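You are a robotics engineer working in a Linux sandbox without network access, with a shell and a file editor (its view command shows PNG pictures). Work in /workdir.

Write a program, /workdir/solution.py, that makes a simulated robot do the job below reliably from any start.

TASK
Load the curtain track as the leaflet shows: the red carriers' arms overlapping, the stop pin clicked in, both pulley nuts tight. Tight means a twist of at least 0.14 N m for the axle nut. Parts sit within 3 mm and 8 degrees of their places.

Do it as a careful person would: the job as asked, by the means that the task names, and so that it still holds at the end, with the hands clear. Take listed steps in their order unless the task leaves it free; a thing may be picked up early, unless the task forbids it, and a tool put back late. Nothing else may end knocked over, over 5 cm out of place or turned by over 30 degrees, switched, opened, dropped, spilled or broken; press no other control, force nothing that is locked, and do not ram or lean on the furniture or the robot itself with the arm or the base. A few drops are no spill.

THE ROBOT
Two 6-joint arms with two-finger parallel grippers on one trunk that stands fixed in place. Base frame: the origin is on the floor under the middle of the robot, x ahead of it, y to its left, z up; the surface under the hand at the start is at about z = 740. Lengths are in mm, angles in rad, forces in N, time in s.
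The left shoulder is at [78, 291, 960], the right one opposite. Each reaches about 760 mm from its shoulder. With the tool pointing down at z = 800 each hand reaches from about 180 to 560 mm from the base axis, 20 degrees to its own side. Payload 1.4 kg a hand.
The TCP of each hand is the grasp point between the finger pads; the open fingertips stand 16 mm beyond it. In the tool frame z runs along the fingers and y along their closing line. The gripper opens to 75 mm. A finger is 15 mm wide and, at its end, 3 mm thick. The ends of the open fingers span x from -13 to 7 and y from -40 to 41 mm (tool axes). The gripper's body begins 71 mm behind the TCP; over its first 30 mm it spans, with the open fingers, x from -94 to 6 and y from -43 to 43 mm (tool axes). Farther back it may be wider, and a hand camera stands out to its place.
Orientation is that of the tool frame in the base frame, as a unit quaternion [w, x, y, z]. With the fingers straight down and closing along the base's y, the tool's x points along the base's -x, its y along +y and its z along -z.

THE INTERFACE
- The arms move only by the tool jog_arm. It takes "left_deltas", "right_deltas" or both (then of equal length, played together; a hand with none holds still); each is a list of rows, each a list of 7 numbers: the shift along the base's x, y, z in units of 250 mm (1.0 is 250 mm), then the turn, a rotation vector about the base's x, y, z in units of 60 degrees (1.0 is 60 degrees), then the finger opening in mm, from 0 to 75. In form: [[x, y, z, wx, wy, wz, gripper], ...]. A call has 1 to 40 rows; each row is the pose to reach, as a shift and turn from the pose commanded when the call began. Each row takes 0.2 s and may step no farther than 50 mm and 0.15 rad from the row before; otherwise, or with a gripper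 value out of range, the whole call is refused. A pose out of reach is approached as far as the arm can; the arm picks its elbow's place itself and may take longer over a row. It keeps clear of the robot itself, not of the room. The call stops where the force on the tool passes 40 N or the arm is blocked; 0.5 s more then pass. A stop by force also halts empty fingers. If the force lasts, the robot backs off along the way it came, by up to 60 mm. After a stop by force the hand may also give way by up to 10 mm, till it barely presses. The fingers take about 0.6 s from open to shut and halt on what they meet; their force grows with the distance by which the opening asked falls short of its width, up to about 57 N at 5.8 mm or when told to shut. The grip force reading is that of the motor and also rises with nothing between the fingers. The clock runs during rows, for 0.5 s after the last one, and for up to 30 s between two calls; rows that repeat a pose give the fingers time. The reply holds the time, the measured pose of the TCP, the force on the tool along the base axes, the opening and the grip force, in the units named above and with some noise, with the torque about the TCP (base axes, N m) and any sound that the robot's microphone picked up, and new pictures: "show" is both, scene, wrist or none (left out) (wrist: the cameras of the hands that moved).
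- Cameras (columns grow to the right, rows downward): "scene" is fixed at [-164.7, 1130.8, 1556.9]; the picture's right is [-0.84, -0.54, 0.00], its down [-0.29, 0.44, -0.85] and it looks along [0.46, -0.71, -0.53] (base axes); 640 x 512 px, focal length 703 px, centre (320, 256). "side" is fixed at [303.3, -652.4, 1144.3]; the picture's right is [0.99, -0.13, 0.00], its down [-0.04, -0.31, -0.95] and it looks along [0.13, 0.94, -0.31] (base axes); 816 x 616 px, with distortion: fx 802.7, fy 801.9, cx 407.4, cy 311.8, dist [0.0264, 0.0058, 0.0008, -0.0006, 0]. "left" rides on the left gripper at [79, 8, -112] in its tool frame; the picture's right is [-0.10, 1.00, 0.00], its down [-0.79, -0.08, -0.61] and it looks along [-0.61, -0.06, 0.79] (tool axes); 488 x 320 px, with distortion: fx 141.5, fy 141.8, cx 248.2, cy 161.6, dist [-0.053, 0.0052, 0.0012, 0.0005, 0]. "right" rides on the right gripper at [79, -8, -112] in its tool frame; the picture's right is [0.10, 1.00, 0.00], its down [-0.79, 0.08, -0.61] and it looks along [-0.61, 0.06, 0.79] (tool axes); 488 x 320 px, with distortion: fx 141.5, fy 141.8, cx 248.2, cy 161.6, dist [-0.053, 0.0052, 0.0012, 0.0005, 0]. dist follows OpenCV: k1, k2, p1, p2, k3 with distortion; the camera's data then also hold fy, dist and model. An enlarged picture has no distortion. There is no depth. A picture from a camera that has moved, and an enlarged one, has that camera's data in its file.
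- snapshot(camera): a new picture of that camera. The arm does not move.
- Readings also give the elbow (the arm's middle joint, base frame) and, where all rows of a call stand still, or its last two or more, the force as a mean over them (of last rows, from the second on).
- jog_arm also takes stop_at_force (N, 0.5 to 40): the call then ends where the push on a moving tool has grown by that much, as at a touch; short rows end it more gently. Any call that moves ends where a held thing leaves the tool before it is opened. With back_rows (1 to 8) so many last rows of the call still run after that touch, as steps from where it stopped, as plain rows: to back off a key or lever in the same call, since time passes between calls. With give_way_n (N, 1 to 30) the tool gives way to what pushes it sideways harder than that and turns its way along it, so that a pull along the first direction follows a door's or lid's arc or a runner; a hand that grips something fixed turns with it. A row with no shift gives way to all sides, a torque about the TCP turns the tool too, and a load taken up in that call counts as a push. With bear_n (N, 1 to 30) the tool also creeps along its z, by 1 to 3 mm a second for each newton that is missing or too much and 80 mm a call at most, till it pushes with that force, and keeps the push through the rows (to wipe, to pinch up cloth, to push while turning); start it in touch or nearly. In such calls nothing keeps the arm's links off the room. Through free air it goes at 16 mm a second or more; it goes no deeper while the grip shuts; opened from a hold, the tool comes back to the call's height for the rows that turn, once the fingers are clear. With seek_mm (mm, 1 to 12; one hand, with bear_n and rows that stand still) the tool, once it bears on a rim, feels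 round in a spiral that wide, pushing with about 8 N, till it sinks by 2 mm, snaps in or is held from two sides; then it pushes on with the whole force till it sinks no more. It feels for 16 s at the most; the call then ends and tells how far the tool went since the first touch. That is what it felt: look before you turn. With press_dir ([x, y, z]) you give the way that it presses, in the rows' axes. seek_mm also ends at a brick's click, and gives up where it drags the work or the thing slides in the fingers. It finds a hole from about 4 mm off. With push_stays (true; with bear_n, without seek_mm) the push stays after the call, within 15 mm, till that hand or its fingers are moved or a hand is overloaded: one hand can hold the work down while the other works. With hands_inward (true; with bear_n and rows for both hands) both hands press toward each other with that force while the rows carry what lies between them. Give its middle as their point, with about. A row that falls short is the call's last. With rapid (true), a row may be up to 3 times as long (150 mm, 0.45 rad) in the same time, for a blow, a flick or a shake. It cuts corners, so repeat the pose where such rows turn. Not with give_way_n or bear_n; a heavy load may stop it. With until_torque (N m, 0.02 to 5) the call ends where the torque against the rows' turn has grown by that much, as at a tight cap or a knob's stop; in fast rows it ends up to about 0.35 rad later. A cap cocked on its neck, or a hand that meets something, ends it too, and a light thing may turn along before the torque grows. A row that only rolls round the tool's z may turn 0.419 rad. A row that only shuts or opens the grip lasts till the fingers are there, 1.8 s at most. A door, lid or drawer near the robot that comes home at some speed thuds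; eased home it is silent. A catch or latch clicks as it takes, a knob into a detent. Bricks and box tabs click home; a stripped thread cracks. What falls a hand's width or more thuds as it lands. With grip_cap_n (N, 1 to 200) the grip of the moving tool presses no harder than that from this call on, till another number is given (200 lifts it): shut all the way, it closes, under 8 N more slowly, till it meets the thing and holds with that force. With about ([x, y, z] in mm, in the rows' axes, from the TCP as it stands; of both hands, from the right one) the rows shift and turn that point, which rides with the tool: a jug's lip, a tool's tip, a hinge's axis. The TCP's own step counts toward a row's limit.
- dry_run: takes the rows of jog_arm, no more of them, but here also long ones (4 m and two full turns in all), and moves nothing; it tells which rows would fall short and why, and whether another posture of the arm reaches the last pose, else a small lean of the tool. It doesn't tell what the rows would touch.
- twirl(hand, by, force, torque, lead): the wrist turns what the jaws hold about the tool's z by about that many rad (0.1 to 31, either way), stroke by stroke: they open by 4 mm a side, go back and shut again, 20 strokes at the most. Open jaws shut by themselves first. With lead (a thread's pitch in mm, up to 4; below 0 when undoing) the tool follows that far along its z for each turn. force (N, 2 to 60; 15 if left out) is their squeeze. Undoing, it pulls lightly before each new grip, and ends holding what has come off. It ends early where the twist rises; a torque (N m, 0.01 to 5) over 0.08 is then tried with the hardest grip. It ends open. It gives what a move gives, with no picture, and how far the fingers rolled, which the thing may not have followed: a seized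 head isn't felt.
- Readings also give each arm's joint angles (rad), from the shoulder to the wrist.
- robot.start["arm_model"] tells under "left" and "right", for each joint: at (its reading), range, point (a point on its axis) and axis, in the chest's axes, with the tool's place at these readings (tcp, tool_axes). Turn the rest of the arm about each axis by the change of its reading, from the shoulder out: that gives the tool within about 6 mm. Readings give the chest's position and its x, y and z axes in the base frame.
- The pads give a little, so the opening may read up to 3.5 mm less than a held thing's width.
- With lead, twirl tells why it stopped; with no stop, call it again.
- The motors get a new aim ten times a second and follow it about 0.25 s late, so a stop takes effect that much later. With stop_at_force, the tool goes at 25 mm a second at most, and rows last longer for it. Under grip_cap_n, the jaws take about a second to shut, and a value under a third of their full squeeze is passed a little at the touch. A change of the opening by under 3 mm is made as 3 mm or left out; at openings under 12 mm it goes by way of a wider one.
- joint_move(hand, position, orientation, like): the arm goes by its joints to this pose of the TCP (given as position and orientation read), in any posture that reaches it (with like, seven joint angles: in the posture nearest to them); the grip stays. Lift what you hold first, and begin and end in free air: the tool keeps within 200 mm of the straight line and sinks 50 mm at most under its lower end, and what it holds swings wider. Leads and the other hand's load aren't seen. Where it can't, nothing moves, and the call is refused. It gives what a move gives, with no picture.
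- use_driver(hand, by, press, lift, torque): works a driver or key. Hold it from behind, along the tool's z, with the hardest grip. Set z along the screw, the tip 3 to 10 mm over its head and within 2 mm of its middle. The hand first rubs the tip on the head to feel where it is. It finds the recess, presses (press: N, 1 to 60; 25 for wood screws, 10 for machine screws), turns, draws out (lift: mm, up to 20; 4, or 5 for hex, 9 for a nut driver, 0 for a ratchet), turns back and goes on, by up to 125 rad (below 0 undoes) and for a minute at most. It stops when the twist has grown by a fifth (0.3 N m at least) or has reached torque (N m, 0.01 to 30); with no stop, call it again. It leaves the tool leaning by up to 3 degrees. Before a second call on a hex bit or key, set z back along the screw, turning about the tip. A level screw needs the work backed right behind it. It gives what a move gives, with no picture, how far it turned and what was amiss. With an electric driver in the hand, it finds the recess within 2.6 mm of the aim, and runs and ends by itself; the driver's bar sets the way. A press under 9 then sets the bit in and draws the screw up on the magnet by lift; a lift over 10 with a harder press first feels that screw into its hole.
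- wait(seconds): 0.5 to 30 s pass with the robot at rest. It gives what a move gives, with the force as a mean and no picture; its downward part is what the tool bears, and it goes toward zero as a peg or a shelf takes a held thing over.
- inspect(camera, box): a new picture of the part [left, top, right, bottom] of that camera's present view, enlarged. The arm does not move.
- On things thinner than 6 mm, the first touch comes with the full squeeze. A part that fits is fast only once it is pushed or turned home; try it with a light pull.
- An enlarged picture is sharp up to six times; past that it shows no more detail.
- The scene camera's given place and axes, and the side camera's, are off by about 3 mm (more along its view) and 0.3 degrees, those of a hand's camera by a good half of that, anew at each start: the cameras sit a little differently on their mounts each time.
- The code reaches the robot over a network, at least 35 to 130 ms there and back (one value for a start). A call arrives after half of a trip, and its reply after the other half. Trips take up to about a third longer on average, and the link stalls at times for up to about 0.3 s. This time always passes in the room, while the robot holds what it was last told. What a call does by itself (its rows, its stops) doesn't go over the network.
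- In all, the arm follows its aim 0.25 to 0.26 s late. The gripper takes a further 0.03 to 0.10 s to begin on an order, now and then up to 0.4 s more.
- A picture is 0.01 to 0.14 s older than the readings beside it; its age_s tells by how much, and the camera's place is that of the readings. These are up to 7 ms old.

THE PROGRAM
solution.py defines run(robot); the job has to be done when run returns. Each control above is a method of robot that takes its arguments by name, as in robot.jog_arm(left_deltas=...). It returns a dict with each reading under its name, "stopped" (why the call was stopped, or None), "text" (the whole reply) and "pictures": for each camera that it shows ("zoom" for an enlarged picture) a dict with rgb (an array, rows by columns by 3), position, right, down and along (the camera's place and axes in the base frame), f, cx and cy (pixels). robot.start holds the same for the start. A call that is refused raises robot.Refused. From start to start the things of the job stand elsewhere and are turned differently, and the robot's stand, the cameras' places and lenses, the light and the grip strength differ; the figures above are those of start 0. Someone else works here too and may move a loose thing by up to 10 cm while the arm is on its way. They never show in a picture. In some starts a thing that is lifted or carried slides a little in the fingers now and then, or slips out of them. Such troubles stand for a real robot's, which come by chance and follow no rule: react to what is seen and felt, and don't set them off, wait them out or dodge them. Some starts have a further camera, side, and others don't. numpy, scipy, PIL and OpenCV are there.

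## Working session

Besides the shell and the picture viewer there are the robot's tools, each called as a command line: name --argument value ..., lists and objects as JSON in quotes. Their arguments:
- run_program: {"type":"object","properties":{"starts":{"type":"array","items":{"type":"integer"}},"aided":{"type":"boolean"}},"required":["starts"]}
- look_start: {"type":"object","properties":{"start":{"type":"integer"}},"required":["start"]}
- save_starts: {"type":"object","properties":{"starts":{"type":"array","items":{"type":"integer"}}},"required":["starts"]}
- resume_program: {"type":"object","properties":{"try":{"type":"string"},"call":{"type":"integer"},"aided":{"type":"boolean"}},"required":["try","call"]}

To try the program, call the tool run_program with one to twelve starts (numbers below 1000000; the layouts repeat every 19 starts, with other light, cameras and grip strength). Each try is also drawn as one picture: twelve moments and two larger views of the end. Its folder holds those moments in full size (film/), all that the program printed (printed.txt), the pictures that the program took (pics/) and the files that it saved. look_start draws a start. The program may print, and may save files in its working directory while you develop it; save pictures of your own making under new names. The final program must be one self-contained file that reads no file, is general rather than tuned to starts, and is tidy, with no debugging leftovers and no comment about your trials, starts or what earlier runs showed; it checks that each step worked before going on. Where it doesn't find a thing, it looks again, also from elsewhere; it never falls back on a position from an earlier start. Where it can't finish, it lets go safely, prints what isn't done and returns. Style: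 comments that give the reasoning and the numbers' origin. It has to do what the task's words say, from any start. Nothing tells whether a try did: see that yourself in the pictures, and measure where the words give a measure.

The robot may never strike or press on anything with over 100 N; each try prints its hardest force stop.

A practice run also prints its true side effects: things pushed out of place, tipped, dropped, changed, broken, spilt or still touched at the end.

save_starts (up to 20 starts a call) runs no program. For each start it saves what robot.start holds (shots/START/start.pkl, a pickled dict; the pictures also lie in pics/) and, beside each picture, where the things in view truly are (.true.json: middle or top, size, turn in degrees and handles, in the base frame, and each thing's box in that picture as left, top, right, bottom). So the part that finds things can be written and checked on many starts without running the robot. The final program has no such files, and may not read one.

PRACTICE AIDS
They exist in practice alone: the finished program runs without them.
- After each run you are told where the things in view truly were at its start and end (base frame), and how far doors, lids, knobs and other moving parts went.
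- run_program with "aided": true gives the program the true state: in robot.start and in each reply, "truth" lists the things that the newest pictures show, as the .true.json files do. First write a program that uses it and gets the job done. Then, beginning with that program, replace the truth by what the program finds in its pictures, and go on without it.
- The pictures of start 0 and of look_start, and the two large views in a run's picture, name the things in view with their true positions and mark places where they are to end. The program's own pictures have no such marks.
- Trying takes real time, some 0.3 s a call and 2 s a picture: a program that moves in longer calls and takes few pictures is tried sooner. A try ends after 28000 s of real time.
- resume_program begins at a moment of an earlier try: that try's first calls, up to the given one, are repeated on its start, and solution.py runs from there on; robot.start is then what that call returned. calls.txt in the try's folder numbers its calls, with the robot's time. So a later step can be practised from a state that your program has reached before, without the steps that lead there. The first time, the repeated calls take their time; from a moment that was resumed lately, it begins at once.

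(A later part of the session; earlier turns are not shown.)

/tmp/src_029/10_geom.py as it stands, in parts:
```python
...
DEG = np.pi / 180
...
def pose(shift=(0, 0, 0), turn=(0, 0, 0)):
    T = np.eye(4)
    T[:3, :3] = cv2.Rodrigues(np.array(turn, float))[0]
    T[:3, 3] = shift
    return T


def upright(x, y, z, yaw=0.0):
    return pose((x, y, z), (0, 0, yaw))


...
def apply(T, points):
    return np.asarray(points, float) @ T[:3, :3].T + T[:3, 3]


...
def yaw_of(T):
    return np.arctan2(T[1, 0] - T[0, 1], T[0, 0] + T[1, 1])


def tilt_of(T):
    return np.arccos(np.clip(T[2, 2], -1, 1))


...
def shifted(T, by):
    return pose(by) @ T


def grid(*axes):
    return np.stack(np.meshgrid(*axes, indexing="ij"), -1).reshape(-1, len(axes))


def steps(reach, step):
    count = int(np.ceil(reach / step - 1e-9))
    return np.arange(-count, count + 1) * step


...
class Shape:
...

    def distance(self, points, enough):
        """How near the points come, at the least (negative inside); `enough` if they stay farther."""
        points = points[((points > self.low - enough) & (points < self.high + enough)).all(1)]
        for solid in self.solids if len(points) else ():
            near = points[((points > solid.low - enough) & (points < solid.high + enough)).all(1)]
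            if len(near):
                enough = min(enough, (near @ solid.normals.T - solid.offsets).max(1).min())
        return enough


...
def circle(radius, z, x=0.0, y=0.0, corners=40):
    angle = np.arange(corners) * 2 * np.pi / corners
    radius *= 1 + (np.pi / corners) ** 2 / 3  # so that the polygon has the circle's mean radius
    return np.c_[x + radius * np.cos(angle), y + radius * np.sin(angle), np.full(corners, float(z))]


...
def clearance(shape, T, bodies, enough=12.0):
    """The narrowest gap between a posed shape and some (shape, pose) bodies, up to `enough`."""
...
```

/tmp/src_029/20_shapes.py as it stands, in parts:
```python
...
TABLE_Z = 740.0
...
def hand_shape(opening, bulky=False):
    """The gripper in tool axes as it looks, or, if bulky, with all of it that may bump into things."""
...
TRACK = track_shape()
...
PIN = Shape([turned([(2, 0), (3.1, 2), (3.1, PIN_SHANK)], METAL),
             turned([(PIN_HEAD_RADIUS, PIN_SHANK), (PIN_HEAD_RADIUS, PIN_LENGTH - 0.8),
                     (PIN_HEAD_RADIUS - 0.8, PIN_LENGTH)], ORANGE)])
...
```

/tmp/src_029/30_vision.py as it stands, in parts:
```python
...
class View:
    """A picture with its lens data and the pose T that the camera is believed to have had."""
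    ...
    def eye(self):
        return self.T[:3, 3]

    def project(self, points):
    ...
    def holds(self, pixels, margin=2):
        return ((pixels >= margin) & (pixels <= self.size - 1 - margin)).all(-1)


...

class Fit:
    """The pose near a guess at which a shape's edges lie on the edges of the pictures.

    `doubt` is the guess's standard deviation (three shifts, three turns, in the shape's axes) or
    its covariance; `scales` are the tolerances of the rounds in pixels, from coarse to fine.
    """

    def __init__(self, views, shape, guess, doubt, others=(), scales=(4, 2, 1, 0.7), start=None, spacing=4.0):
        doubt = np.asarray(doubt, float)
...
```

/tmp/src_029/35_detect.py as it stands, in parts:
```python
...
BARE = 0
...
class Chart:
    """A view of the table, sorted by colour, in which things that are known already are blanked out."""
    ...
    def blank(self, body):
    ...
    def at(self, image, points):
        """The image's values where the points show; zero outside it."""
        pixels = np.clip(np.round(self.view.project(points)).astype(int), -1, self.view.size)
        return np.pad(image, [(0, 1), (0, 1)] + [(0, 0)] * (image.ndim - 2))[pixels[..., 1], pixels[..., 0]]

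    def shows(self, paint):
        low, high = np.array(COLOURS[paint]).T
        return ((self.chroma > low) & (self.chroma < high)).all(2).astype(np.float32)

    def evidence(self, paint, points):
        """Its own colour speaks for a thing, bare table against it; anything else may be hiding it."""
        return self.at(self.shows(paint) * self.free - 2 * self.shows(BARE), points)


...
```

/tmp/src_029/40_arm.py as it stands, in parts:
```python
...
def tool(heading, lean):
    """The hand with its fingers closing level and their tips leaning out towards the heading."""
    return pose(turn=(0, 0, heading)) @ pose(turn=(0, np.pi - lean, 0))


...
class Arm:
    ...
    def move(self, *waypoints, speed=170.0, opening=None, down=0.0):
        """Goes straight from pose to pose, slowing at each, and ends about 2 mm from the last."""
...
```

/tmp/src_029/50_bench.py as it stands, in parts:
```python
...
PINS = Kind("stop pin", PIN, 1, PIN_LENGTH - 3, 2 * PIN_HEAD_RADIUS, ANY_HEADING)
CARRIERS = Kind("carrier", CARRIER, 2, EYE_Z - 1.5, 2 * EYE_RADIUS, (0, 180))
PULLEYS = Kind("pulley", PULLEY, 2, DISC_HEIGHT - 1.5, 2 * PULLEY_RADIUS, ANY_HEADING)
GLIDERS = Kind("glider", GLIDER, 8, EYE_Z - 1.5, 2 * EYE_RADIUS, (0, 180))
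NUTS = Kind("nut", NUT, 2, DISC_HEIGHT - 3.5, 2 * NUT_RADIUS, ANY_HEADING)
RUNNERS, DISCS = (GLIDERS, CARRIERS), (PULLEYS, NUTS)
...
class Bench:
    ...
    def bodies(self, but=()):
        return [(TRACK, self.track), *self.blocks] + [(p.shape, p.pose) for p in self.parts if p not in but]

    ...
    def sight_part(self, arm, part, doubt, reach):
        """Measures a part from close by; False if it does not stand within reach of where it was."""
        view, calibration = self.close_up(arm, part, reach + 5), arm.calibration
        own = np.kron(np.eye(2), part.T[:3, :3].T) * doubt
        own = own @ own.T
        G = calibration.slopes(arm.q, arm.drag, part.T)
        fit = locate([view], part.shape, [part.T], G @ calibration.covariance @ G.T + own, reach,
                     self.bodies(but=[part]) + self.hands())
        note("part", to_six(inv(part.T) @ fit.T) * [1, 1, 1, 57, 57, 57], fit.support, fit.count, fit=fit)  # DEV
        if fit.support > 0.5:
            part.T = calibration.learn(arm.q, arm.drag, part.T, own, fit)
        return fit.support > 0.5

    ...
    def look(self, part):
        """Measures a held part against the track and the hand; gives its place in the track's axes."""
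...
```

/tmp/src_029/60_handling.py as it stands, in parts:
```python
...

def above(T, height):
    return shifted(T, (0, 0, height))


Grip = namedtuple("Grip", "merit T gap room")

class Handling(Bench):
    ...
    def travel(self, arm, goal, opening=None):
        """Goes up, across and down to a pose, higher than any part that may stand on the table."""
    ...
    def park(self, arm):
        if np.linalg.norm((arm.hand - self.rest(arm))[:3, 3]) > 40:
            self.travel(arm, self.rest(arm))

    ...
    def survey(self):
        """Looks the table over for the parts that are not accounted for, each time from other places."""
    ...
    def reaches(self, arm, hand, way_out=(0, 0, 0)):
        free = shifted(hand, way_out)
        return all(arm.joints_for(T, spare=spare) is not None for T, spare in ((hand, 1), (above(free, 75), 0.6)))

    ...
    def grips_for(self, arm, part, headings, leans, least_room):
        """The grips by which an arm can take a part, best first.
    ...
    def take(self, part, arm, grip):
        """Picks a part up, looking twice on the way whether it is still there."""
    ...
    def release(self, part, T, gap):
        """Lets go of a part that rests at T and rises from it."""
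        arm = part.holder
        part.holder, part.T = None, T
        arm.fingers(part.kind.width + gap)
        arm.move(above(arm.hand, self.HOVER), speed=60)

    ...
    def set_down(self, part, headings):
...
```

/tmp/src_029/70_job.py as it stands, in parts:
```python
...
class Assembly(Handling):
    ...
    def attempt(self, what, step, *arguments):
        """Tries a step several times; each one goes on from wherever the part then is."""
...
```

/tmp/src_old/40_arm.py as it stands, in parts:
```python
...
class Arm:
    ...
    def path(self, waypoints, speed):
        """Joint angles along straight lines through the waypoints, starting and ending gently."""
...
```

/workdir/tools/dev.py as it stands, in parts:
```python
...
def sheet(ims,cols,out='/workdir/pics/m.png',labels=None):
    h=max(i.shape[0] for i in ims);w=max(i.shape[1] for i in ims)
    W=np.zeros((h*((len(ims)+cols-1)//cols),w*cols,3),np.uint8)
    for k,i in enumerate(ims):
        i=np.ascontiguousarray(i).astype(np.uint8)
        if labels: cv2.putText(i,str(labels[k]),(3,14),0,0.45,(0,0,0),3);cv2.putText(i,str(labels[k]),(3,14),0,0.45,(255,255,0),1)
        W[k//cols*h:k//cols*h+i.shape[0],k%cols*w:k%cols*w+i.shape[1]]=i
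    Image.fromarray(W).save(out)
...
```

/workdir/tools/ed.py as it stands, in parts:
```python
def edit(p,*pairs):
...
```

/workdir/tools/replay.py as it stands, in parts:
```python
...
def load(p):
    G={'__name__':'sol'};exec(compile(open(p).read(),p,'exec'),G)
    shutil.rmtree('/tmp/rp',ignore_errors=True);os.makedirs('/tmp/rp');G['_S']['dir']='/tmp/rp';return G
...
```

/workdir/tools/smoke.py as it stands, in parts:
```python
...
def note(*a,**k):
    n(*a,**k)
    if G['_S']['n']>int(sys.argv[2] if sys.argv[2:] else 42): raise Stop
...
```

```bash
cd /workdir && grep -n "spot" runs/029_start89/dev.txt | cut -c1-120 | sed -n '1,40p'; cat tools/ed.py build.py tools/smoke.py
```

```text
21:28 45s spot 8 [601.4 -128.4 743.3] 1.52 2.50 0.75 
22:28 45s spot 5 [375.9 330.8 739.2] -15.40 3.83 0.75 
23:28 45s spot 5 [525.6 235.4 739.6] -168.06 3.83 0.82 
24:28 45s spot 6 [522.5 414.7 739.0] -6.11 3.62 0.86 
25:28 45s spot 6 [593.4 540.6 738.7] -5.53 2.00 0.81 
26:28 45s spot 4 [466.6 152.2 739.9] 8.67 3.91 0.79 
27:28 45s spot 4 [429.1 278.6 739.4] 21.24 3.88 0.80 
28:28 45s spot 4 [481.2 23.6 739.1] 35.02 3.69 0.82 
29:28 45s spot 4 [415.7 57.3 738.9] -16.91 3.66 0.77 
30:28 45s spot 4 [400.6 3.4 738.8] 4.18 3.00 0.78 
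31:28 45s spot 4 [518.1 -110.2 739.4] 8.64 2.97 0.81 
32:28 45s spot 4 [532.6 -58.2 739.4] 29.14 2.88 0.82 
33:28 45s spot 4 [383.9 165.0 740.2] -19.69 1.88 0.82 
34:28 45s spot 7 [413.0 398.6 738.5] 3.00 3.00 0.84 
35:28 45s spot 7 [320.6 359.2 739.8] -0.08 2.00 0.17 
36:28 45s spot 7 [387.4 518.4 739.1] -1.07 2.00 0.78 
145:142 178s spot 4 [318.1 128.8 739.9] -89.44 1.75 0.24 
146:142 178s spot 4 [317.7 13.3 740.2] 90.13 1.53 0.21 
147:142 178s spot 4 [318.2 170.9 739.9] 90.68 1.50 0.23 
148:142 178s spot 4 [317.7 -11.4 740.1] -89.94 1.25 0.22 
149:142 178s spot 4 [317.8 91.2 740.1] -89.94 1.22 0.22 
150:142 178s spot 4 [317.8 36.9 739.6] -89.45 1.19 0.27 
151:142 178s spot 4 [318.7 319.6 740.0] 90.80 1.19 0.28 
152:142 178s spot 4 [317.6 -47.4 740.4] -88.92 1.16 0.23 
153:142 178s spot 4 [318.2 142.6 739.8] 90.66 1.09 0.23 
154:142 178s spot 4 [318.7 345.2 740.1] -88.91 1.00 0.24 
155:142 178s spot 4 [317.6 69.6 740.0] -16.79 0.94 0.23 
156:142 178s spot 4 [318.7 366.5 740.0] 90.14 0.66 0.29 
242:222 272s spot 4 [319.5 -189.0 739.0] -0.26 1.47 0.27 
243:222 272s spot 4 [524.0 61.5 739.8] 83.45 1.34 0.30 
244:222 272s spot 4 [317.4 -208.6 739.3] 89.25 1.12 0.28 
245:222 272s spot 4 [318.4 186.7 740.0] 91.68 1.09 0.23 
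246:222 272s spot 4 [317.9 220.2 740.1] 87.83 1.03 0.24 
247:222 272s spot 4 [531.6 51.3 739.8] 72.73 1.03 0.30 
248:222 272s spot 4 [319.4 489.9 740.0] 179.12 0.88 0.17 
249:222 272s spot 4 [317.3 513.3 740.0] 89.09 0.88 0.19 
250:222 272s spot 4 [317.5 536.8 740.0] 89.80 0.84 0.20 
251:222 272s spot 4 [317.3 -237.8 740.1] 89.84 0.72 0.29 
252:222 272s spot 4 [319.5 558.5 740.0] -0.52 0.56 0.16 
253:222 272s spot 4 [318.0 139.8 739.9] -84.35 0.53 0.29 
def edit(p,*pairs):
    p='/workdir/'+p;s=open(p).read()
    for x in pairs:
        if len(x)==2:
            assert x[0] in s,(p,x[0]);s=s.replace(*x)
        else:
            a=s.index(x[0]);b=s.index(x[1],a) if x[1] else len(s);s=s[:a]+x[2]+s[b:]
    open(p,'w').write(s)
"""build.py [final] [alternative 90_run file]"""
import glob,sys
final='final' in sys.argv;alt=[a for a in sys.argv[1:] if a.endswith('.py')]
fs=sorted(glob.glob('/workdir/src/[0-9]*.py'))+alt
s=''.join(open(f).read() for f in fs)
if final: s=''.join(l for l in s.splitlines(True) if not l.rstrip().endswith('# DEV'))
else: s+=open('/workdir/tools/harness.py').read()
compile(s,'solution.py','exec');open('/workdir/solution.py','w').write(s)
"""replays the first calls of a recorded run through solution.py"""
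import sys;sys.path.insert(0,'/workdir/tools')
from replay import *
import os,shutil
shutil.rmtree('/tmp/rp',ignore_errors=True);os.makedirs('/tmp/rp')
G=load('/workdir/solution.py');r=R('/workdir/runs/'+(sys.argv[1] if sys.argv[1:] else '020_start45'))
r.L=[l for l in r.L if l[0]!="joint_move"];G["Arm"].synchronise=lambda s:None
n=G['note']
class Stop(BaseException): pass
def note(*a,**k):
    n(*a,**k)
    if G['_S']['n']>int(sys.argv[2] if sys.argv[2:] else 42): raise Stop
G['note']=note
try: G['run'](r)
except (Stop,Done): pass
os.system('grep -v "  move\\|sight" /tmp/rp/dev.txt | tail -12 | cut -c1-150')
```

```bash
cd /workdir && cat > /tmp/r.py <<'E'

def run(robot):
    import pickle
    job = Assembly(robot)
    job.attempt("b", job.begin); job.survey()
    rng = np.random.default_rng(int(robot.start["left_position"][1] * 10))
    low = lambda shape, T: apply(T, shape.skeleton)[:, 2].min()
    G = [p for p in job.parts if p.kind is GLIDERS]
    todo = [(p, ax) for p, ax in zip(G[:5], "yxyxy")] + list(zip([p for p in job.parts if p.kind is CARRIERS], rng.choice(["yx", "yy"])))
    todo += [(next(p for p in job.parts if p.kind is k), a) for k, a in ((PINS, "-"), (NUTS, "y"), (PULLEYS, "y"))]
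    for part, ax in todo:
        try:
            arm = job.left if part.T[1, 3] > 0 else job.right
            grips = job.grips_for(arm, part, part.kind.headings, (45, 35, 25), 2)
            if not grips: continue
            job.take(part, arm, grips[0]); job.look(part)
            for i in range(6000):
                a = rng.uniform(62, 75) * rng.choice([-1, 1]) * DEG
                if part.kind in DISCS: a *= 1.15
                R = tool(0, np.arctan2(-part.in_hand[0, 2], -part.in_hand[2, 2]))
                R = upright(rng.uniform(370, 520), rng.uniform(-150, 520), 0, rng.uniform(-3.14, 3.14)) @ pose(turn=(a * (ax == "x"), a * (ax == "y"), 0)) @ R
                H = above(R, TABLE_Z + (70 if ax == "-" else 12) - low(part.shape, R @ part.in_hand))
                hs = hand_shape(round(part.kind.width + 20), True)
                if low(hs, H) > TABLE_Z + 12 and job.reaches(arm, H) and clearance(part.shape, H @ part.in_hand, job.bodies(but=[part]), 25) >= 25 and clearance(hs, H, job.bodies(but=[part])) > 10: break
            else:
                job.set_down(part, part.kind.headings); continue
            job.travel(arm, H)
            note("DROP", part.kind.name, ax, a / DEG, part.pose[:3, 3])
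            job.release(part, part.pose, 20)
            arm.move(above(arm.hand, 40))
        except (Failure, robot.Refused) as e: note("FAILURE", e)
    job.parts = []
    global spot
    saved = []
    def spot(shape, count, charts, spots, yaws):
        if shape is PIN: saved.append(([dict(c.__dict__, view=c.view.__dict__, known=None) for c in charts], spots, job.track))
        return []
    job.survey(); job.survey()
    pickle.dump(saved, open("charts.pkl", "wb"))
    for arm in job.arms: job.park(arm)
E
python build.py /tmp/r.py && python tools/smoke.py 026_start40 27 | tail -3
```

```text
24 46s TAKE left glider [422.5 139.8 740.0] 8.02 5.36 16.00 6.00 
27 59s part [-0.1 -0.7 0.5 0.0 0.2 -0.1] 0.83 131 #10
28 61s END real 18 cpu 18 
```

run_program --starts '[58,75,87,83]'

```text
start 58: the program ran to its end; ended at 426 s after 238 calls; force stops 0; side effects: none; picture: runs/030_start58/film.png
truly, at the start (base frame, mm): curtain glider middle [520.0, 177.0, 767.0], turned -106.0 degrees; curtain glider middle [375.0, 124.0, 767.0], turned -105.0 degrees; curtain glider middle [389.0, 55.0, 767.0], turned -76.0 degrees; curtain glider middle [408.0, -43.0, 767.0], turned -120.0 degrees; master carrier middle [375.0, 223.0, 767.0], turned -99.0 degrees; master carrier middle [540.0, 262.0, 767.0], turned 119.0 degrees; curtain glider middle [471.0, 139.0, 767.0], turned -72.0 degrees; curtain glider middle [552.0, 21.0, 767.0], turned -123.0 degrees; curtain glider middle [453.0, 18.0, 767.0], turned -102.0 degrees; curtain glider middle [506.0, -35.0, 767.0], turned -103.0 degrees; cord pulley middle [529.0, 397.0, 747.0], turned -100.0 degrees; cord pulley middle [534.0, 502.0, 747.0], turned -73.0 degrees; stop pin middle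 [602.0, -130.0, 763.0], turned -90.0 degrees; axle nut middle [406.0, 340.0, 747.0], turned -171.0 degrees; axle nut middle [421.0, 460.0, 747.0], turned 167.0 degrees
truly, at the end (base frame, mm): curtain glider middle [431.0, 542.0, 753.0], turned -120.0 degrees; curtain glider middle [375.0, 124.0, 767.0], turned -105.0 degrees; curtain glider middle [463.0, -179.0, 767.0], turned -60.0 degrees; curtain glider middle [406.0, -47.0, 749.0], turned -144.0 degrees; master carrier middle [523.0, 189.0, 753.0], turned -89.0 degrees; master carrier middle [481.0, 361.0, 753.0], turned 16.0 degrees; curtain glider middle [454.0, 249.0, 749.0], turned -168.0 degrees; curtain glider middle [552.0, 21.0, 767.0], turned -123.0 degrees; curtain glider middle [392.0, 41.0, 753.0], turned 119.0 degrees; curtain glider middle [506.0, -35.0, 767.0], turned -103.0 degrees; cord pulley middle [423.0, 210.0, 747.0], turned -69.0 degrees; cord pulley middle [534.0, 502.0, 747.0], turned -73.0 degrees; stop pin middle [395.0, 82.0, 759.0], turned -17.0 degrees; axle nut middle [399.0, 330.0, 753.0], turned 25.0 degrees; axle nut middle [421.0, 460.0, 747.0], turned 167.0 degrees

start 75: the program ran to its end; ended at 290 s after 203 calls; force stops 0; side effects: none; picture: runs/030_start75/film.png
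truly, at the start (base frame, mm): curtain glider middle [506.0, 207.0, 767.0], turned -89.0 degrees; curtain glider middle [522.0, -28.0, 767.0], turned -110.0 degrees; curtain glider middle [405.0, 87.0, 767.0], turned -93.0 degrees; curtain glider middle [528.0, 53.0, 767.0], turned -86.0 degrees; master carrier middle [366.0, 257.0, 767.0], turned -93.0 degrees; master carrier middle [476.0, 278.0, 767.0], turned 67.0 degrees; curtain glider middle [460.0, 131.0, 767.0], turned -125.0 degrees; curtain glider middle [382.0, 165.0, 767.0], turned -97.0 degrees; curtain glider middle [450.0, 50.0, 767.0], turned -95.0 degrees; curtain glider middle [518.0, -118.0, 767.0], turned -94.0 degrees; cord pulley middle [485.0, 383.0, 747.0], turned -90.0 degrees; cord pulley middle [606.0, 534.0, 747.0], turned -59.0 degrees; stop pin middle [602.0, -130.0, 763.0], turned -90.0 degrees; axle nut middle [374.0, 353.0, 747.0], turned -157.0 degrees; axle nut middle [416.0, 408.0, 747.0], turned -179.0 degrees
truly, at the end (base frame, mm): curtain glider middle [442.0, 192.0, 749.0], turned 23.0 degrees; curtain glider middle [522.0, -28.0, 767.0], turned -110.0 degrees; curtain glider middle [466.0, 436.0, 767.0], turned -36.0 degrees; curtain glider middle [528.0, 53.0, 767.0], turned -86.0 degrees; master carrier middle [366.0, 257.0, 767.0], turned -93.0 degrees; master carrier middle [476.0, 278.0, 767.0], turned 67.0 degrees; curtain glider middle [393.0, -82.0, 749.0], turned -30.0 degrees; curtain glider middle [382.0, 165.0, 767.0], turned -97.0 degrees; curtain glider middle [424.0, -22.0, 767.0], turned -172.0 degrees; curtain glider middle [518.0, -118.0, 767.0], turned -94.0 degrees; cord pulley middle [485.0, 383.0, 747.0], turned -90.0 degrees; cord pulley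 middle [606.0, 534.0, 747.0], turned -59.0 degrees; stop pin middle [389.0, 10.0, 759.0], turned -120.0 degrees; axle nut middle [374.0, 353.0, 747.0], turned -157.0 degrees; axle nut middle [416.0, 408.0, 747.0], turned -179.0 degrees
126, in survey
    self.travel(arm, next(T for T in choices if arm.joints_for(T) is not None), opening=75)
                     ~~~~^^^^^^^^^^^^^^^^^^^^^^^^^^^^^^^^^^^^^^^^^^^^^^^^^^^^^
StopIteration

start 87: the program ran to its end; ended at 365 s after 225 calls; force stops 0; side effects: none; picture: runs/030_start87/film.png
truly, at the start (base frame, mm): curtain glider middle [431.0, 220.0, 767.0], turned -95.0 degrees; curtain glider middle [371.0, 209.0, 767.0], turned -103.0 degrees; curtain glider middle [526.0, 86.0, 767.0], turned -109.0 degrees; curtain glider middle [363.0, 61.0, 767.0], turned -95.0 degrees; master carrier middle [420.0, 321.0, 767.0], turned -79.0 degrees; master carrier middle [484.0, 280.0, 767.0], turned 83.0 degrees; curtain glider middle [435.0, 131.0, 767.0], turned -78.0 degrees; curtain glider middle [544.0, 12.0, 767.0], turned -111.0 degrees; curtain glider middle [604.0, -4.0, 767.0], turned -102.0 degrees; curtain glider middle [474.0, -81.0, 767.0], turned -103.0 degrees; cord pulley middle [490.0, 420.0, 747.0], turned -68.0 degrees; cord pulley middle [583.0, 554.0, 747.0], turned -114.0 degrees; stop pin middle [602.0, -130.0, 763.0], turned -90.0 degrees; axle nut middle [366.0, 382.0, 747.0], turned -175.0 degrees; axle nut middle [503.0, 556.0, 747.0], turned -146.0 degrees
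truly, at the end (base frame, mm): curtain glider middle [413.0, 148.0, 753.0], turned -5.0 degrees; curtain glider middle [371.0, 209.0, 767.0], turned -103.0 degrees; curtain glider middle [354.0, 22.0, 749.0], turned -161.0 degrees; curtain glider middle [395.0, -117.0, 749.0], turned 110.0 degrees; master carrier middle [375.0, 287.0, 751.0], turned -156.0 degrees; master carrier middle [462.0, 256.0, 767.0], turned 138.0 degrees; curtain glider middle [397.0, 505.0, 749.0], turned -167.0 degrees; curtain glider middle [544.0, 12.0, 767.0], turned -111.0 degrees; curtain glider middle [604.0, -4.0, 767.0], turned -102.0 degrees; curtain glider middle [501.0, -22.0, 767.0], turned -120.0 degrees; cord pulley middle [490.0, 420.0, 747.0], turned -68.0 degrees; cord pulley middle [583.0, 554.0, 747.0], turned -114.0 degrees; stop pin middle [499.0, 44.0, 759.0], turned -12.0 degrees; axle nut middle [391.0, 400.0, 753.0], turned -142.0 degrees; axle nut middle [503.0, 556.0, 747.0], turned -146.0 degrees

start 83: the program ran to its end; ended at 387 s after 228 calls; force stops 0; side effects: none; picture: runs/030_start83/film.png
truly, at the start (base frame, mm): curtain glider middle [414.0, 141.0, 767.0], turned -109.0 degrees; curtain glider middle [367.0, 59.0, 767.0], turned -86.0 degrees; curtain glider middle [528.0, 19.0, 767.0], turned -118.0 degrees; curtain glider middle [466.0, -156.0, 767.0], turned -72.0 degrees; master carrier middle [533.0, 238.0, 767.0], turned -122.0 degrees; master carrier middle [430.0, 247.0, 767.0], turned 92.0 degrees; curtain glider middle [508.0, 158.0, 767.0], turned -67.0 degrees; curtain glider middle [419.0, 74.0, 767.0], turned -91.0 degrees; curtain glider middle [491.0, 74.0, 767.0], turned -66.0 degrees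; curtain glider middle [564.0, -60.0, 767.0], turned -60.0 degrees; cord pulley middle [510.0, 388.0, 747.0], turned -82.0 degrees; cord pulley middle [497.0, 530.0, 747.0], turned -73.0 degrees; stop pin middle [602.0, -130.0, 763.0], turned -90.0 degrees; axle nut middle [424.0, 370.0, 747.0], turned -152.0 degrees; axle nut middle [400.0, 424.0, 747.0], turned 171.0 degrees
truly, at the end (base frame, mm): curtain glider middle [396.0, -146.0, 767.0], turned -90.0 degrees; curtain glider middle [451.0, 108.0, 749.0], turned 4.0 degrees; curtain glider middle [528.0, 19.0, 767.0], turned -118.0 degrees; curtain glider middle [466.0, -156.0, 767.0], turned -72.0 degrees; master carrier middle [458.0, 284.0, 753.0], turned 9.0 degrees; master carrier middle [400.0, 196.0, 753.0], turned 142.0 degrees; curtain glider middle [456.0, 15.0, 767.0], turned -118.0 degrees; curtain glider middle [386.0, 347.0, 749.0], turned -16.0 degrees; curtain glider middle [397.0, 497.0, 749.0], turned -159.0 degrees; curtain glider middle [564.0, -60.0, 767.0], turned -60.0 degrees; cord pulley middle [495.0, 338.0, 747.0], turned 29.0 degrees; cord pulley middle [497.0, 530.0, 747.0], turned -73.0 degrees; stop pin middle [436.0, -134.0, 759.0], turned 175.0 degrees; axle nut middle [381.0, 93.0, 753.0], turned 166.0 degrees; axle nut middle [400.0, 424.0, 747.0], turned 171.0 degrees
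```

```bash
cd /workdir && cat > /tmp/ch.py <<'E'
import sys;sys.path.insert(0,'/workdir/tools')
from dev import *
def charts(run,k):
    cs,spots,track=pickle.load(open(f'/workdir/runs/{run}/charts.pkl','rb'))[k];out=[]
    for d in cs:
        c=Chart.__new__(Chart);c.__dict__.update(d);v=View.__new__(View);v.__dict__.update(d['view']);c.view=v;c.known=[(TRACK,track)];out.append(c)
    return out,spots-(0,0,4),track
if __name__=='__main__':
    ims=[]
    for run,pts in (('030_start58',[(395,82,759),(399,330,753),(523,189,753),(481,361,753),(392,41,753),(454,249,749)]),('030_start83',[(436,-134,759),(458,284,753),(400,196,753)]),('030_start87',[(499,44,759),(375,287,751),(413,148,753)])):
        cs,_,_=charts(run,0)
        for p in pts:
            c=min((c for c in cs if c.view.holds(c.view.project(p),25) and c.at(c.free,np.array(p))),key=lambda c:np.linalg.norm(c.view.eye-p))
            u=c.view.project(p);ims.append(cv2.resize(cv2.getRectSubPix(c.view.rgb.astype(np.uint8),(90,90),tuple(u)),None,fx=2.5,fy=2.5,interpolation=cv2.INTER_CUBIC)[::-1,::-1])
    sheet(ims,6)
E
python /tmp/ch.py
```

```text
(no output)
```

View /workdir/pics/m.png

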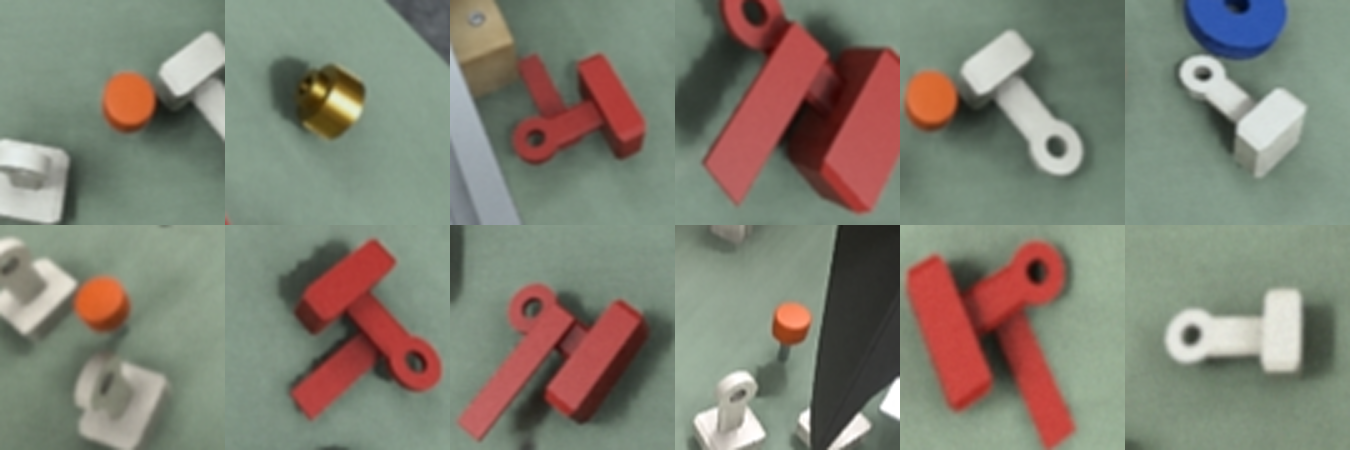

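```bash
cd /workdir && grep -h "DROP\|FAILURE\|END" runs/030_start*/dev.txt | cut -c1-110
```

```text
39 70s DROP glider y 63.52 [443.3 278.0 761.2] 
55 95s DROP glider x -64.35 [455.8 -177.7 763.5] 
70 118s DROP glider y 71.02 [432.2 54.8 760.5] 
88 158s DROP glider x 63.85 [369.6 539.9 764.2] 
104 182s DROP glider y 70.00 [389.8 -21.0 762.2] 
121 211s DROP carrier y 66.37 [449.8 383.6 764.9] 
137 236s DROP carrier x 64.67 [481.9 188.4 778.0] 
155 264s DROP stop pin - -68.16 [393.9 76.9 810.4] 
172 296s DROP nut y 72.02 [398.4 311.4 760.8] 
238 426s END real 367 cpu 119 
39 68s DROP glider y 65.48 [372.0 -123.8 763.7] 
55 90s DROP glider x -63.19 [469.3 443.9 765.4] 
70 113s DROP glider y 65.17 [462.2 157.6 762.4] 
86 136s DROP glider x 64.05 [432.3 -16.0 786.9] 
101 156s FAILURE the fingers missed the glider 
113 170s FAILURE the fingers missed the carrier 
125 185s FAILURE the fingers missed the carrier 
139 205s DROP stop pin - 65.40 [389.8 15.5 809.1] 
155 228s FAILURE the fingers missed the nut 
168 247s FAILURE the fingers missed the pulley 
203 289s END real 221 cpu 56 
39 67s DROP glider y 71.69 [364.4 537.8 762.3] 
54 92s DROP glider x 63.50 [444.0 9.4 762.5] 
70 116s DROP glider y 65.35 [358.0 306.9 763.5] 
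86 141s DROP glider x -62.60 [388.4 -130.2 764.6] 
101 164s DROP glider y 66.71 [447.4 65.5 761.9] 
117 189s DROP carrier y 69.51 [391.0 165.3 761.1] 
136 219s DROP carrier y 62.24 [442.0 259.9 761.6] 
152 247s DROP stop pin - 72.61 [425.3 -128.9 810.3] 
169 289s DROP nut y 72.50 [376.0 107.4 759.5] 
184 317s DROP pulley y 71.84 [471.1 356.2 774.8] 
228 387s END real 308 cpu 85 
39 70s DROP glider y 74.39 [386.6 550.1 762.3] 
55 94s DROP glider x -62.84 [394.0 -26.9 765.2] 
73 119s DROP glider y 62.44 [416.5 97.0 760.5] 
89 143s DROP glider x 62.10 [493.4 -20.6 764.3] 
106 175s DROP glider y 66.62 [437.6 -107.0 762.6] 
123 204s DROP carrier y 65.17 [389.9 318.2 761.9] 
139 228s DROP carrier x -64.62 [461.7 258.9 781.7] 
155 253s DROP stop pin - 70.38 [498.5 44.4 810.9] 
173 285s DROP nut y 74.49 [400.5 395.4 760.8] 
183 300s FAILURE a pulley is no longer where it was 
225 365s END real 284 cpu 75 
```

```bash
cd /workdir && cat tools/seg.sh; tools/seg.sh 030_75 78 116
```

```text
#!/bin/bash
# seg.sh 026_55 from to [exclude]
awk -v a=$2 -v b=$3 '$1>=a && $1<=b' /workdir/runs/${1/_/_start}/dev.txt | grep -v "${4:-sight\|held}" | cut -d' ' -f1,3- | cut -c1-100
78   move 4 [-0.5 1.0 -1.1] [0.1 -0.5 0.5] 
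80 part [-0.3 -0.2 0.4 -0.0 0.2 0.2] 0.81 235 #30
81   aim 1 [-0.0 0.5 -0.0] [-0.4 0.0 -0.7] 
82   fingers 0 19.10 
83   move 6 [0.2 -0.2 0.8] [-0.5 0.1 -0.6] 
85 AT [-126.6 6.0 71.2] [0.5 -0.2] -4.87 
86 TEXT left hand out of reach, approached as far as the arm can: row 16 (row 16: the arm would meet
86   move 17 [0.6 2.4 21.4] [-0.8 0.9 0.8] 
86 DROP glider x 64.05 [432.3 -16.0 786.9] 
87   fingers 40.00 40.00 
88   move 5 [0.3 -0.7 26.0] [0.4 -0.8 -2.3] 
89   move 3 [1.1 0.1 26.4] [-0.3 0.0 -0.9] 
89 TAKE left glider [531.2 57.5 740.0] 3.90 5.38 16.00 6.00 
90   move 15 [2.1 -1.4 25.6] [-1.7 2.4 -0.6] 
92 part [-0.4 0.4 0.0 -0.0 0.0 -0.1] 0.92 168 #34
93   move 4 [0.8 0.4 25.4] [-0.2 0.3 0.8] 
94   move 7 [0.9 0.4 26.7] [0.2 1.0 0.2] 
96 part [-0.1 -0.0 -0.0 -0.0 0.0 0.1] 0.83 221 #36
100   aim 3 [-0.1 -0.1 22.7] [-1.6 0.5 0.0] 
101   fingers 0 0.00 
101 FAILURE the fingers missed the glider 
101 TAKE left carrier [474.5 271.5 740.0] 157.05 5.62 16.00 6.00 
102   move 8 [1.5 0.2 27.4] [1.4 0.5 0.1] 
104 part [0.2 -0.7 0.2 0.1 -0.1 -0.1] 0.92 263 #38
105   move 5 [0.1 0.2 24.0] [-0.4 -0.1 -0.4] 
106   move 7 [-0.5 0.2 25.6] [-0.1 -0.8 0.6] 
108 part [-0.7 0.6 -0.0 0.0 -0.1 0.2] 0.87 366 #40
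112   aim 3 [-2.5 0.1 21.3] [-2.0 0.0 -0.2] 
113   fingers 0 0.00 
113 FAILURE the fingers missed the carrier 
113 TAKE left carrier [370.1 274.7 740.0] -3.62 5.48 16.00 6.00 
114   move 5 [2.7 0.4 28.7] [1.1 0.2 -0.7] 
116 part [-1.5 -0.6 1.8 0.1 0.4 0.3] 0.94 256 #42
```

```bash
cd /workdir && grep -h "TEXT" runs/030_start75/dev.txt | cut -c1-420 | head -3; cat runs/02[6-9]*/dev.txt | grep TEXT | cut -d' ' -f4- | sed 's/[0-9.-]\+/N/g' | cut -c1-150 | sort | uniq -c | sort -rn | head -20
```

```text
86 136s TEXT left hand out of reach, approached as far as the arm can: row 16 (row 16: the arm would meet the robot's body; short by 14.0 mm and 0.0 rad) 
181 268s TEXT left hand out of reach, approached as far as the arm can: row 6 (row 6: joint 4 at its end (1 is at the shoulder); short by 11.0 mm and 0.0 rad) 
184 270s TEXT left hand out of reach, approached as far as the arm can: row 1 (row 1: joint 4 at its end (1 is at the shoulder); short by 23.0 mm and 0.052 rad) 
     26 heard: snap 
     13 stopped in row N (left hand): the held thing left the tool; the commanded pose is now the measured one 
      2 stopped in row N (left hand): the force on the tool changed by as much as was asked; the commanded pose now lies on the row's line, as far along as th
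      1 heard: thud | stopped in row N (left hand): the held thing left the tool; the commanded pose is now the measured one 
```

```bash
cd /workdir && cat > /tmp/a.py <<'E'
import pickle,numpy as np,glob
L=pickle.load(open('runs/030_start75/log.pkl','rb'))
r=L[86][2];print(r['text'])
for d in sorted(glob.glob('runs/030*')):
    L=pickle.load(open(d+'/log.pkl','rb'))
    for l in open(d+'/dev.txt'):
        if 'DROP' in l:
            n=int(l.split()[0]);k,r=L[n][1:];s='left' if 'left_deltas' in k else 'right';print(s,np.delete(r[s+'_joint angles'],2).round(2),np.round(r[s+'_position']))
E
python /tmp/a.py | cut -c1-200
```

```text
time: 136.1
left_position: [371.5, -37.4, 826.0]
left_orientation: [0.571, 0.619, 0.493, 0.216]
left_contact_force: [-0.8, 0.9, 0.8]
left_wrist_torque: [0.01, 0.03, 0.02]
left_opening: 19.1
left_finger_force: 20.0
left_joint angles: [1.084, 0.773, 0.0, 2.384, -1.288, 2.1, -1.107]
left_elbow: [155.9, 119.0, 1149.0]
left hand out of reach, approached as far as the arm can: row 16 (row 16: the arm would meet the robot's body; short by 14.0 mm and 0.0 rad)
right_position: [297.7, -381.8, 982.1]
right_orientation: [0.023, -0.006, 1.0, -0.008]
right_contact_force: [0.2, 0.2, -0.2]
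right_wrist_torque: [0.03, -0.04, 0.01]
right_opening: 74.9
right_finger_force: 0.0
right_joint angles: [-0.279, 0.035, 0.0, 1.775, 1.283, 1.573, -0.291]
right_elbow: [88.1, -308.0, 1223.9]
left joints allow a turn about the tool's z of: [0.0, -2.967]
chest position: [0.0, -0.1, 960.0]
chest axes: [[1.0, 0.0, 0.0], [0.0, 1.0, 0.0], [0.0, 0.0, 1.0]]
left [ 0.35  0.89  1.41  1.03  1.86 -1.01] [450. 245. 792.]
left [ 1.05  1.    1.83 -0.75  2.44  1.66] [ 426. -138.  784.]
left [ 0.92  0.73  1.8   0.54  2.02 -1.74] [394.  44. 786.]
left [-0.18  0.83  2.54 -1.33  2.37 -0.86] [381. 503. 783.]
right [0.35 0.73 1.78 0.56 1.1  1.63] [402. -52. 794.]
left [ 0.1   0.89  1.39  1.03  1.91 -1.12] [462. 353. 800.]
left [ 0.71  0.92  1.72  0.06  2.8  -0.12] [477. 148. 803.]
right [ 0.73  0.58  1.71  0.19  1.   -0.63] [389.  84. 863.]
left [-0.42  0.52  2.3   0.23  1.14  1.85] [391. 328. 769.]
left [0.71 0.98 1.23 0.79 1.23 1.71] [ 382. -103.  797.]
left [-0.8   0.81  2.5  -1.36  0.81  0.83] [423. 474. 799.]
left [0.04 0.54 2.06 0.35 1.24 1.87] [443. 190. 797.]
left [ 1.08  0.77  2.38 -1.29  2.1  -1.11] [372. -37. 826.]
right [0.97 0.52 1.77 0.43 2.26 1.03] [378.  24. 858.]
left [-0.23  0.82  1.64  0.84  2.02 -1.29] [394. 492. 787.]
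left [ 1.06  1.1   1.4   0.12  2.77 -0.26] [430. -36. 788.]
left [-0.35  0.74  1.73  0.94  1.32  0.8 ] [374. 336. 792.]
left [ 0.83  0.89  2.23 -1.2   1.7   1.22] [392. -94. 784.]
left [0.25 0.74 1.74 0.57 1.22 1.85] [451. 100. 786.]
left [0.03 0.88 1.5  1.   1.22 1.  ] [418. 197. 786.]
left [-0.2   0.62  1.87  0.67  1.29  1.56] [437. 287. 795.]
right [0.64 0.7  1.46 1.16 2.29 1.92] [ 428. -122.  850.]
left [ 0.88  1.16  1.15  1.28  2.09 -0.88] [383.  86. 777.]
left [-0.42  0.84  1.59  0.79  1.13  1.42] [470. 362. 785.]
left [-0.24  0.72  1.88  0.54  2.09 -1.6 ] [396. 505. 783.]
left [ 0.34  0.91  1.92 -0.54  0.51  0.53] [419.   6. 788.]
left [0.21 0.61 1.93 0.55 1.29 1.74] [413. 136. 789.]
right [ 0.64  0.85  2.44 -1.39  2.02  1.41] [458. -47. 800.]
left [ 1.09  1.14  0.95  0.97  1.94 -1.8 ] [ 397. -124.  790.]
left [ 0.39  0.54  2.07  0.61  1.91 -1.36] [381. 274. 791.]
left [-0.41  0.74  2.41 -1.    0.58  0.7 ] [448. 302. 803.]
right [ 0.53  0.93  1.04  0.74  0.87 -1.02] [496.  47. 862.]
left [-0.65  0.61  2.14  0.38  1.08  1.57] [386. 402. 773.]
```

```bash
cd /workdir && cat > /tmp/e.py <<'E'
import sys;sys.path.insert(0,'/workdir/tools')
from ed import edit
edit('src/10_geom.py',
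('''    def distance(self, points, enough):''','''    def lowest(self, T):
        return apply(T, self.skeleton)[:, 2].min()

    def resting(self, turn):
        """The pose in which the shape, so turned, touches the plane z = 0."""
        return pose((0, 0, -self.lowest(pose(turn=turn))), turn)

    def distance(self, points, enough):'''),
('''def grid(*axes):''','''def above(T, height):
    return shifted(T, (0, 0, height))


def grid(*axes):'''))
edit('src/30_vision.py',
('''class Fit:''','''def along_table(T, doubt):
    """Doubts along and about the table's axes as a covariance in the axes of a pose."""
    own = np.kron(np.eye(2), T[:3, :3].T) * doubt
    return own @ own.T


class Fit:'''))
edit('src/35_detect.py',
('def spot(',None,'''def spot(shape, count, charts, spots, yaws, tilt):
    """The poses of up to `count` things of this shape on these spots, upright or tipped over about y."""
    paint = shape.solids[-1].paint
    probes = np.concatenate([s.centre + 0.7 * (s.rings[:, ::s.rings.shape[1] // 4].reshape(-1, 3) - s.centre)
                             for s in shape.solids if s.paint == paint and s.crisp])
    rest = shape.resting((0, tilt, 0))
    top = apply(rest, (0, 0, shape.high[2] - 4))
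    middle = apply(rest, (0, 0, shape.high[2] / 2)) * (1, 1, 0)
    rest = shifted(rest, -middle)
    crown = circle(max(7, abs(top[0] - middle[0])), top[2], corners=8)
    spots = spots[sum(c.evidence(paint, spots[:, None] + crown).max(1) for c in charts) > 0]
    # The leaflet and the floor may be as pale as a glider, but they have no bare table round them.
    ring = spots[:, None] + circle(30, 0, corners=12)
    foreign = (sum(c.at(c.free, ring) for c in charts) > 0) & (sum(c.at(c.shows(BARE), ring) for c in charts) == 0)
    spots = spots[foreign.mean(1) < 0.45]
    doubt = [5, 5, 1, 0.1, 0.1, 0.3] if tilt else [5, 5, 1, 0.004, 0.004, 0.3]
    nudges = np.array([0, 20, -20, 180] if tilt else [0, 30, -30, 60, -60, 90])[:len(yaws)] * DEG
    found = []
    for _ in range(count + 40):
        if len(found) == count or not len(spots):
            break
        points = spots[:, None, None] + np.array([apply(upright(0, 0, 0, yaw) @ rest, probes) for yaw in yaws])
        votes = np.array([chart.evidence(paint, points).mean(2) for chart in charts])
        where, turn = np.unravel_index(votes.sum(0).argmax(), votes.shape[1:])
        if votes[:, where, turn].sum() < 0.5:
            break
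        place = spots[where]
        witnesses = [charts[i] for i in np.argsort(-votes[:, where, turn])[:3] if votes[i, where, turn] > 0]
        fit = max((Fit([chart.view for chart in witnesses], shape, guess, along_table(guess, doubt),
                       witnesses[0].known, (4, 2.5, 1.6, 1.2, 0.9), spacing=3)
                   for guess in (upright(*place, yaws[turn] + nudge) @ rest for nudge in nudges)),
                  key=lambda f: f.support)
        note("spot", paint, fit.T[:3, 3], yaw_of(fit.T) / DEG, tilt / DEG, tilt_of(fit.T) / DEG, votes[:, where, turn].sum(), fit.support)  # DEV
        near_miss = 0.3 < fit.support <= 0.5
        spots = spots[np.linalg.norm(spots - place, axis=1) > (8 if near_miss else 20)]
        if fit.support > 0.5:
            found.append(fit.T if tilt else upright(*fit.T[:2, 3], place[2], yaw_of(fit.T)))
            for chart in charts:
                chart.blank((shape, fit.T))
                chart.known.append((shape, fit.T))
    return found
'''))
edit('src/50_bench.py',
('''        own = np.kron(np.eye(2), part.T[:3, :3].T) * doubt
        own = own @ own.T
''','''        own = along_table(part.T, doubt)
'''))
edit('src/60_handling.py',
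('''def above(T, height):
    return shifted(T, (0, 0, height))


''',''))
E
python /tmp/e.py && cat > /tmp/t.py <<'E'
import sys,time;sys.path.insert(0,'/tmp')
from ch import *
import dev
log=[]
dev.note=lambda *a,**k: log.append(a)
for run,k in [('030_start'+sys.argv[1],k) for k in (0,1)]:
    cs,spots,track=charts(run,k);n={};t=time.time()
    P=[(PINS,[0],0),(CARRIERS,steps(180,15),0),(PULLEYS,[0],0),(GLIDERS,steps(90,15),0),(NUTS,[0],0)]+[(K,steps(180,15),t) for K,t in((PINS,82),(CARRIERS,95),(CARRIERS,-97),(PULLEYS,90),(GLIDERS,97),(NUTS,90))]
    for K,y,tilt in P:
        log.clear();f=spot(K.shape,K.count-n.get(K,0),cs,spots,np.array(y)*DEG,tilt*DEG);n[K]=n.get(K,0)+len(f)
        if log: print(K.name,tilt,len(log),' '.join('(%d,%d t%d s%.2f)'%(*a[2][:2],a[5],a[7]) for a in log if a[7]>.36))
    print('==',run,k,[K.count-v for K,v in n.items()],round(time.time()-t))
E
export OMP_NUM_THREADS=1; (python /tmp/t.py 58 > /tmp/o1; python /tmp/t.py 87 >>/tmp/o1) & python /tmp/t.py 83 > /tmp/o2; wait; cat /tmp/o1 /tmp/o2
```

```text
stop pin 0 1 (395,76 t0 s0.86)
carrier 0 7 
pulley 0 2 (422,205 t0 s0.87) (532,496 t0 s0.83)
glider 0 19 (506,-40 t0 s0.78) (552,15 t0 s0.74) (463,-184 t0 s0.76) (374,118 t0 s0.59) (414,536 t0 s0.40)
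nut 0 42 (419,455 t0 s0.80) (381,34 t0 s0.39) (432,539 t0 s0.38) (473,338 t0 s0.39) (503,206 t0 s0.36) (326,-247 t0 s0.39)
carrier 95 7 (495,195 t90 s0.83)
carrier -97 1 (460,378 t90 s0.81)
glider 97 5 (415,48 t91 s0.83) (447,269 t103 s0.82) (391,-31 t103 s0.84) (405,549 t91 s0.81)
nut 90 1 (401,318 t89 s0.82)
== 030_start58 0 [0, 0, 0, 0, 0] 41
stop pin 0 1 (395,76 t0 s0.80)
carrier 0 5 
pulley 0 2 (422,204 t0 s0.81) (533,497 t0 s0.87)
glider 0 21 (374,118 t0 s0.74) (506,-40 t0 s0.78) (552,15 t0 s0.62) (463,-184 t0 s0.79)
nut 0 42 (399,321 t0 s0.41) (419,455 t0 s0.81) (531,192 t0 s0.39) (429,533 t0 s0.37) (397,328 t0 s0.40) (532,192 t0 s0.43)
carrier 95 3 (495,195 t90 s0.83) (460,378 t90 s0.55)
glider 97 4 (447,269 t103 s0.83) (391,-31 t103 s0.78) (415,48 t91 s0.79) (405,550 t91 s0.74)
nut 90 1 (401,317 t90 s0.83)
== 030_start58 1 [0, 0, 0, 0, 0] 34
stop pin 0 1 (499,44 t0 s0.89)
carrier 0 4 (471,248 t0 s0.72)
pulley 0 2 (491,420 t0 s0.82) (584,554 t0 s0.56)
glider 0 28 (501,-21 t0 s0.78) (544,12 t0 s0.69) (371,210 t0 s0.77) (604,-3 t0 s0.71)
nut 0 42 (503,556 t0 s0.75) (325,-231 t0 s0.38) (324,-240 t0 s0.37)
carrier 95 1 (376,316 t99 s0.74)
glider 97 6 (419,-107 t103 s0.80) (363,-1 t103 s0.82) (411,122 t91 s0.66) (391,531 t101 s0.75)
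nut 90 5 (384,409 t90 s0.73)
== 030_start87 0 [0, 0, 0, 0, 0] 43
stop pin 0 1 (499,44 t0 s0.88)
carrier 0 4 (471,248 t0 s0.71)
pulley 0 2 (491,420 t0 s0.82) (584,554 t0 s0.80)
glider 0 25 (501,-21 t0 s0.76) (544,12 t0 s0.70) (604,-2 t0 s0.80) (371,210 t0 s0.79) (409,-111 t0 s0.40) (410,-111 t0 s0.42)
nut 0 32 (412,157 t0 s0.36) (390,402 t0 s0.42) (408,150 t0 s0.36) (503,557 t0 s0.75) (416,157 t0 s0.37) (414,165 t0 s0.40)
carrier 95 1 (376,316 t98 s0.79)
glider 97 4 (411,122 t91 s0.78) (363,-1 t103 s0.75) (420,-107 t103 s0.86) (391,532 t104 s0.76)
nut 90 1 (395,395 t90 s0.75)
== 030_start87 1 [0, 0, 0, 0, 0] 26
stop pin 0 1 (427,-127 t0 s0.82)
carrier 0 7 
pulley 0 2 (488,343 t0 s0.87) (491,536 t0 s0.82)
glider 0 18 (447,21 t0 s0.77) (520,24 t0 s0.74) (456,-149 t0 s0.76) (555,-54 t0 s0.74) (387,-139 t0 s0.79) (384,513 t0 s0.40) (386,497 t0 s0.36) (384,513 t0 s0.36) (384,514 t0 s0.39)
nut 0 7 (371,94 t0 s0.51) (394,430 t0 s0.77)
carrier 95 6 (443,261 t90 s0.82)
carrier -97 1 (384,174 t91 s0.84)
glider 97 4 (444,88 t103 s0.77) (372,328 t103 s0.79) (382,528 t103 s0.71)
== 030_start83 0 [0, 0, 0, 0, 0] 34
stop pin 0 1 (428,-126 t0 s0.78)
carrier 0 7 
pulley 0 2 (488,343 t0 s0.88) (491,536 t0 s0.86)
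glider 0 18 (448,20 t0 s0.68) (555,-54 t0 s0.72) (520,24 t0 s0.67) (388,-139 t0 s0.73) (457,-149 t0 s0.74)
nut 0 8 (393,430 t0 s0.85) (371,96 t0 s0.52)
carrier 95 6 (443,261 t90 s0.85)
carrier -97 1 (384,174 t90 s0.72)
glider 97 3 (445,88 t103 s0.80) (372,328 t103 s0.81) (382,528 t103 s0.79)
== 030_start83 1 [0, 0, 0, 0, 0] 31
```

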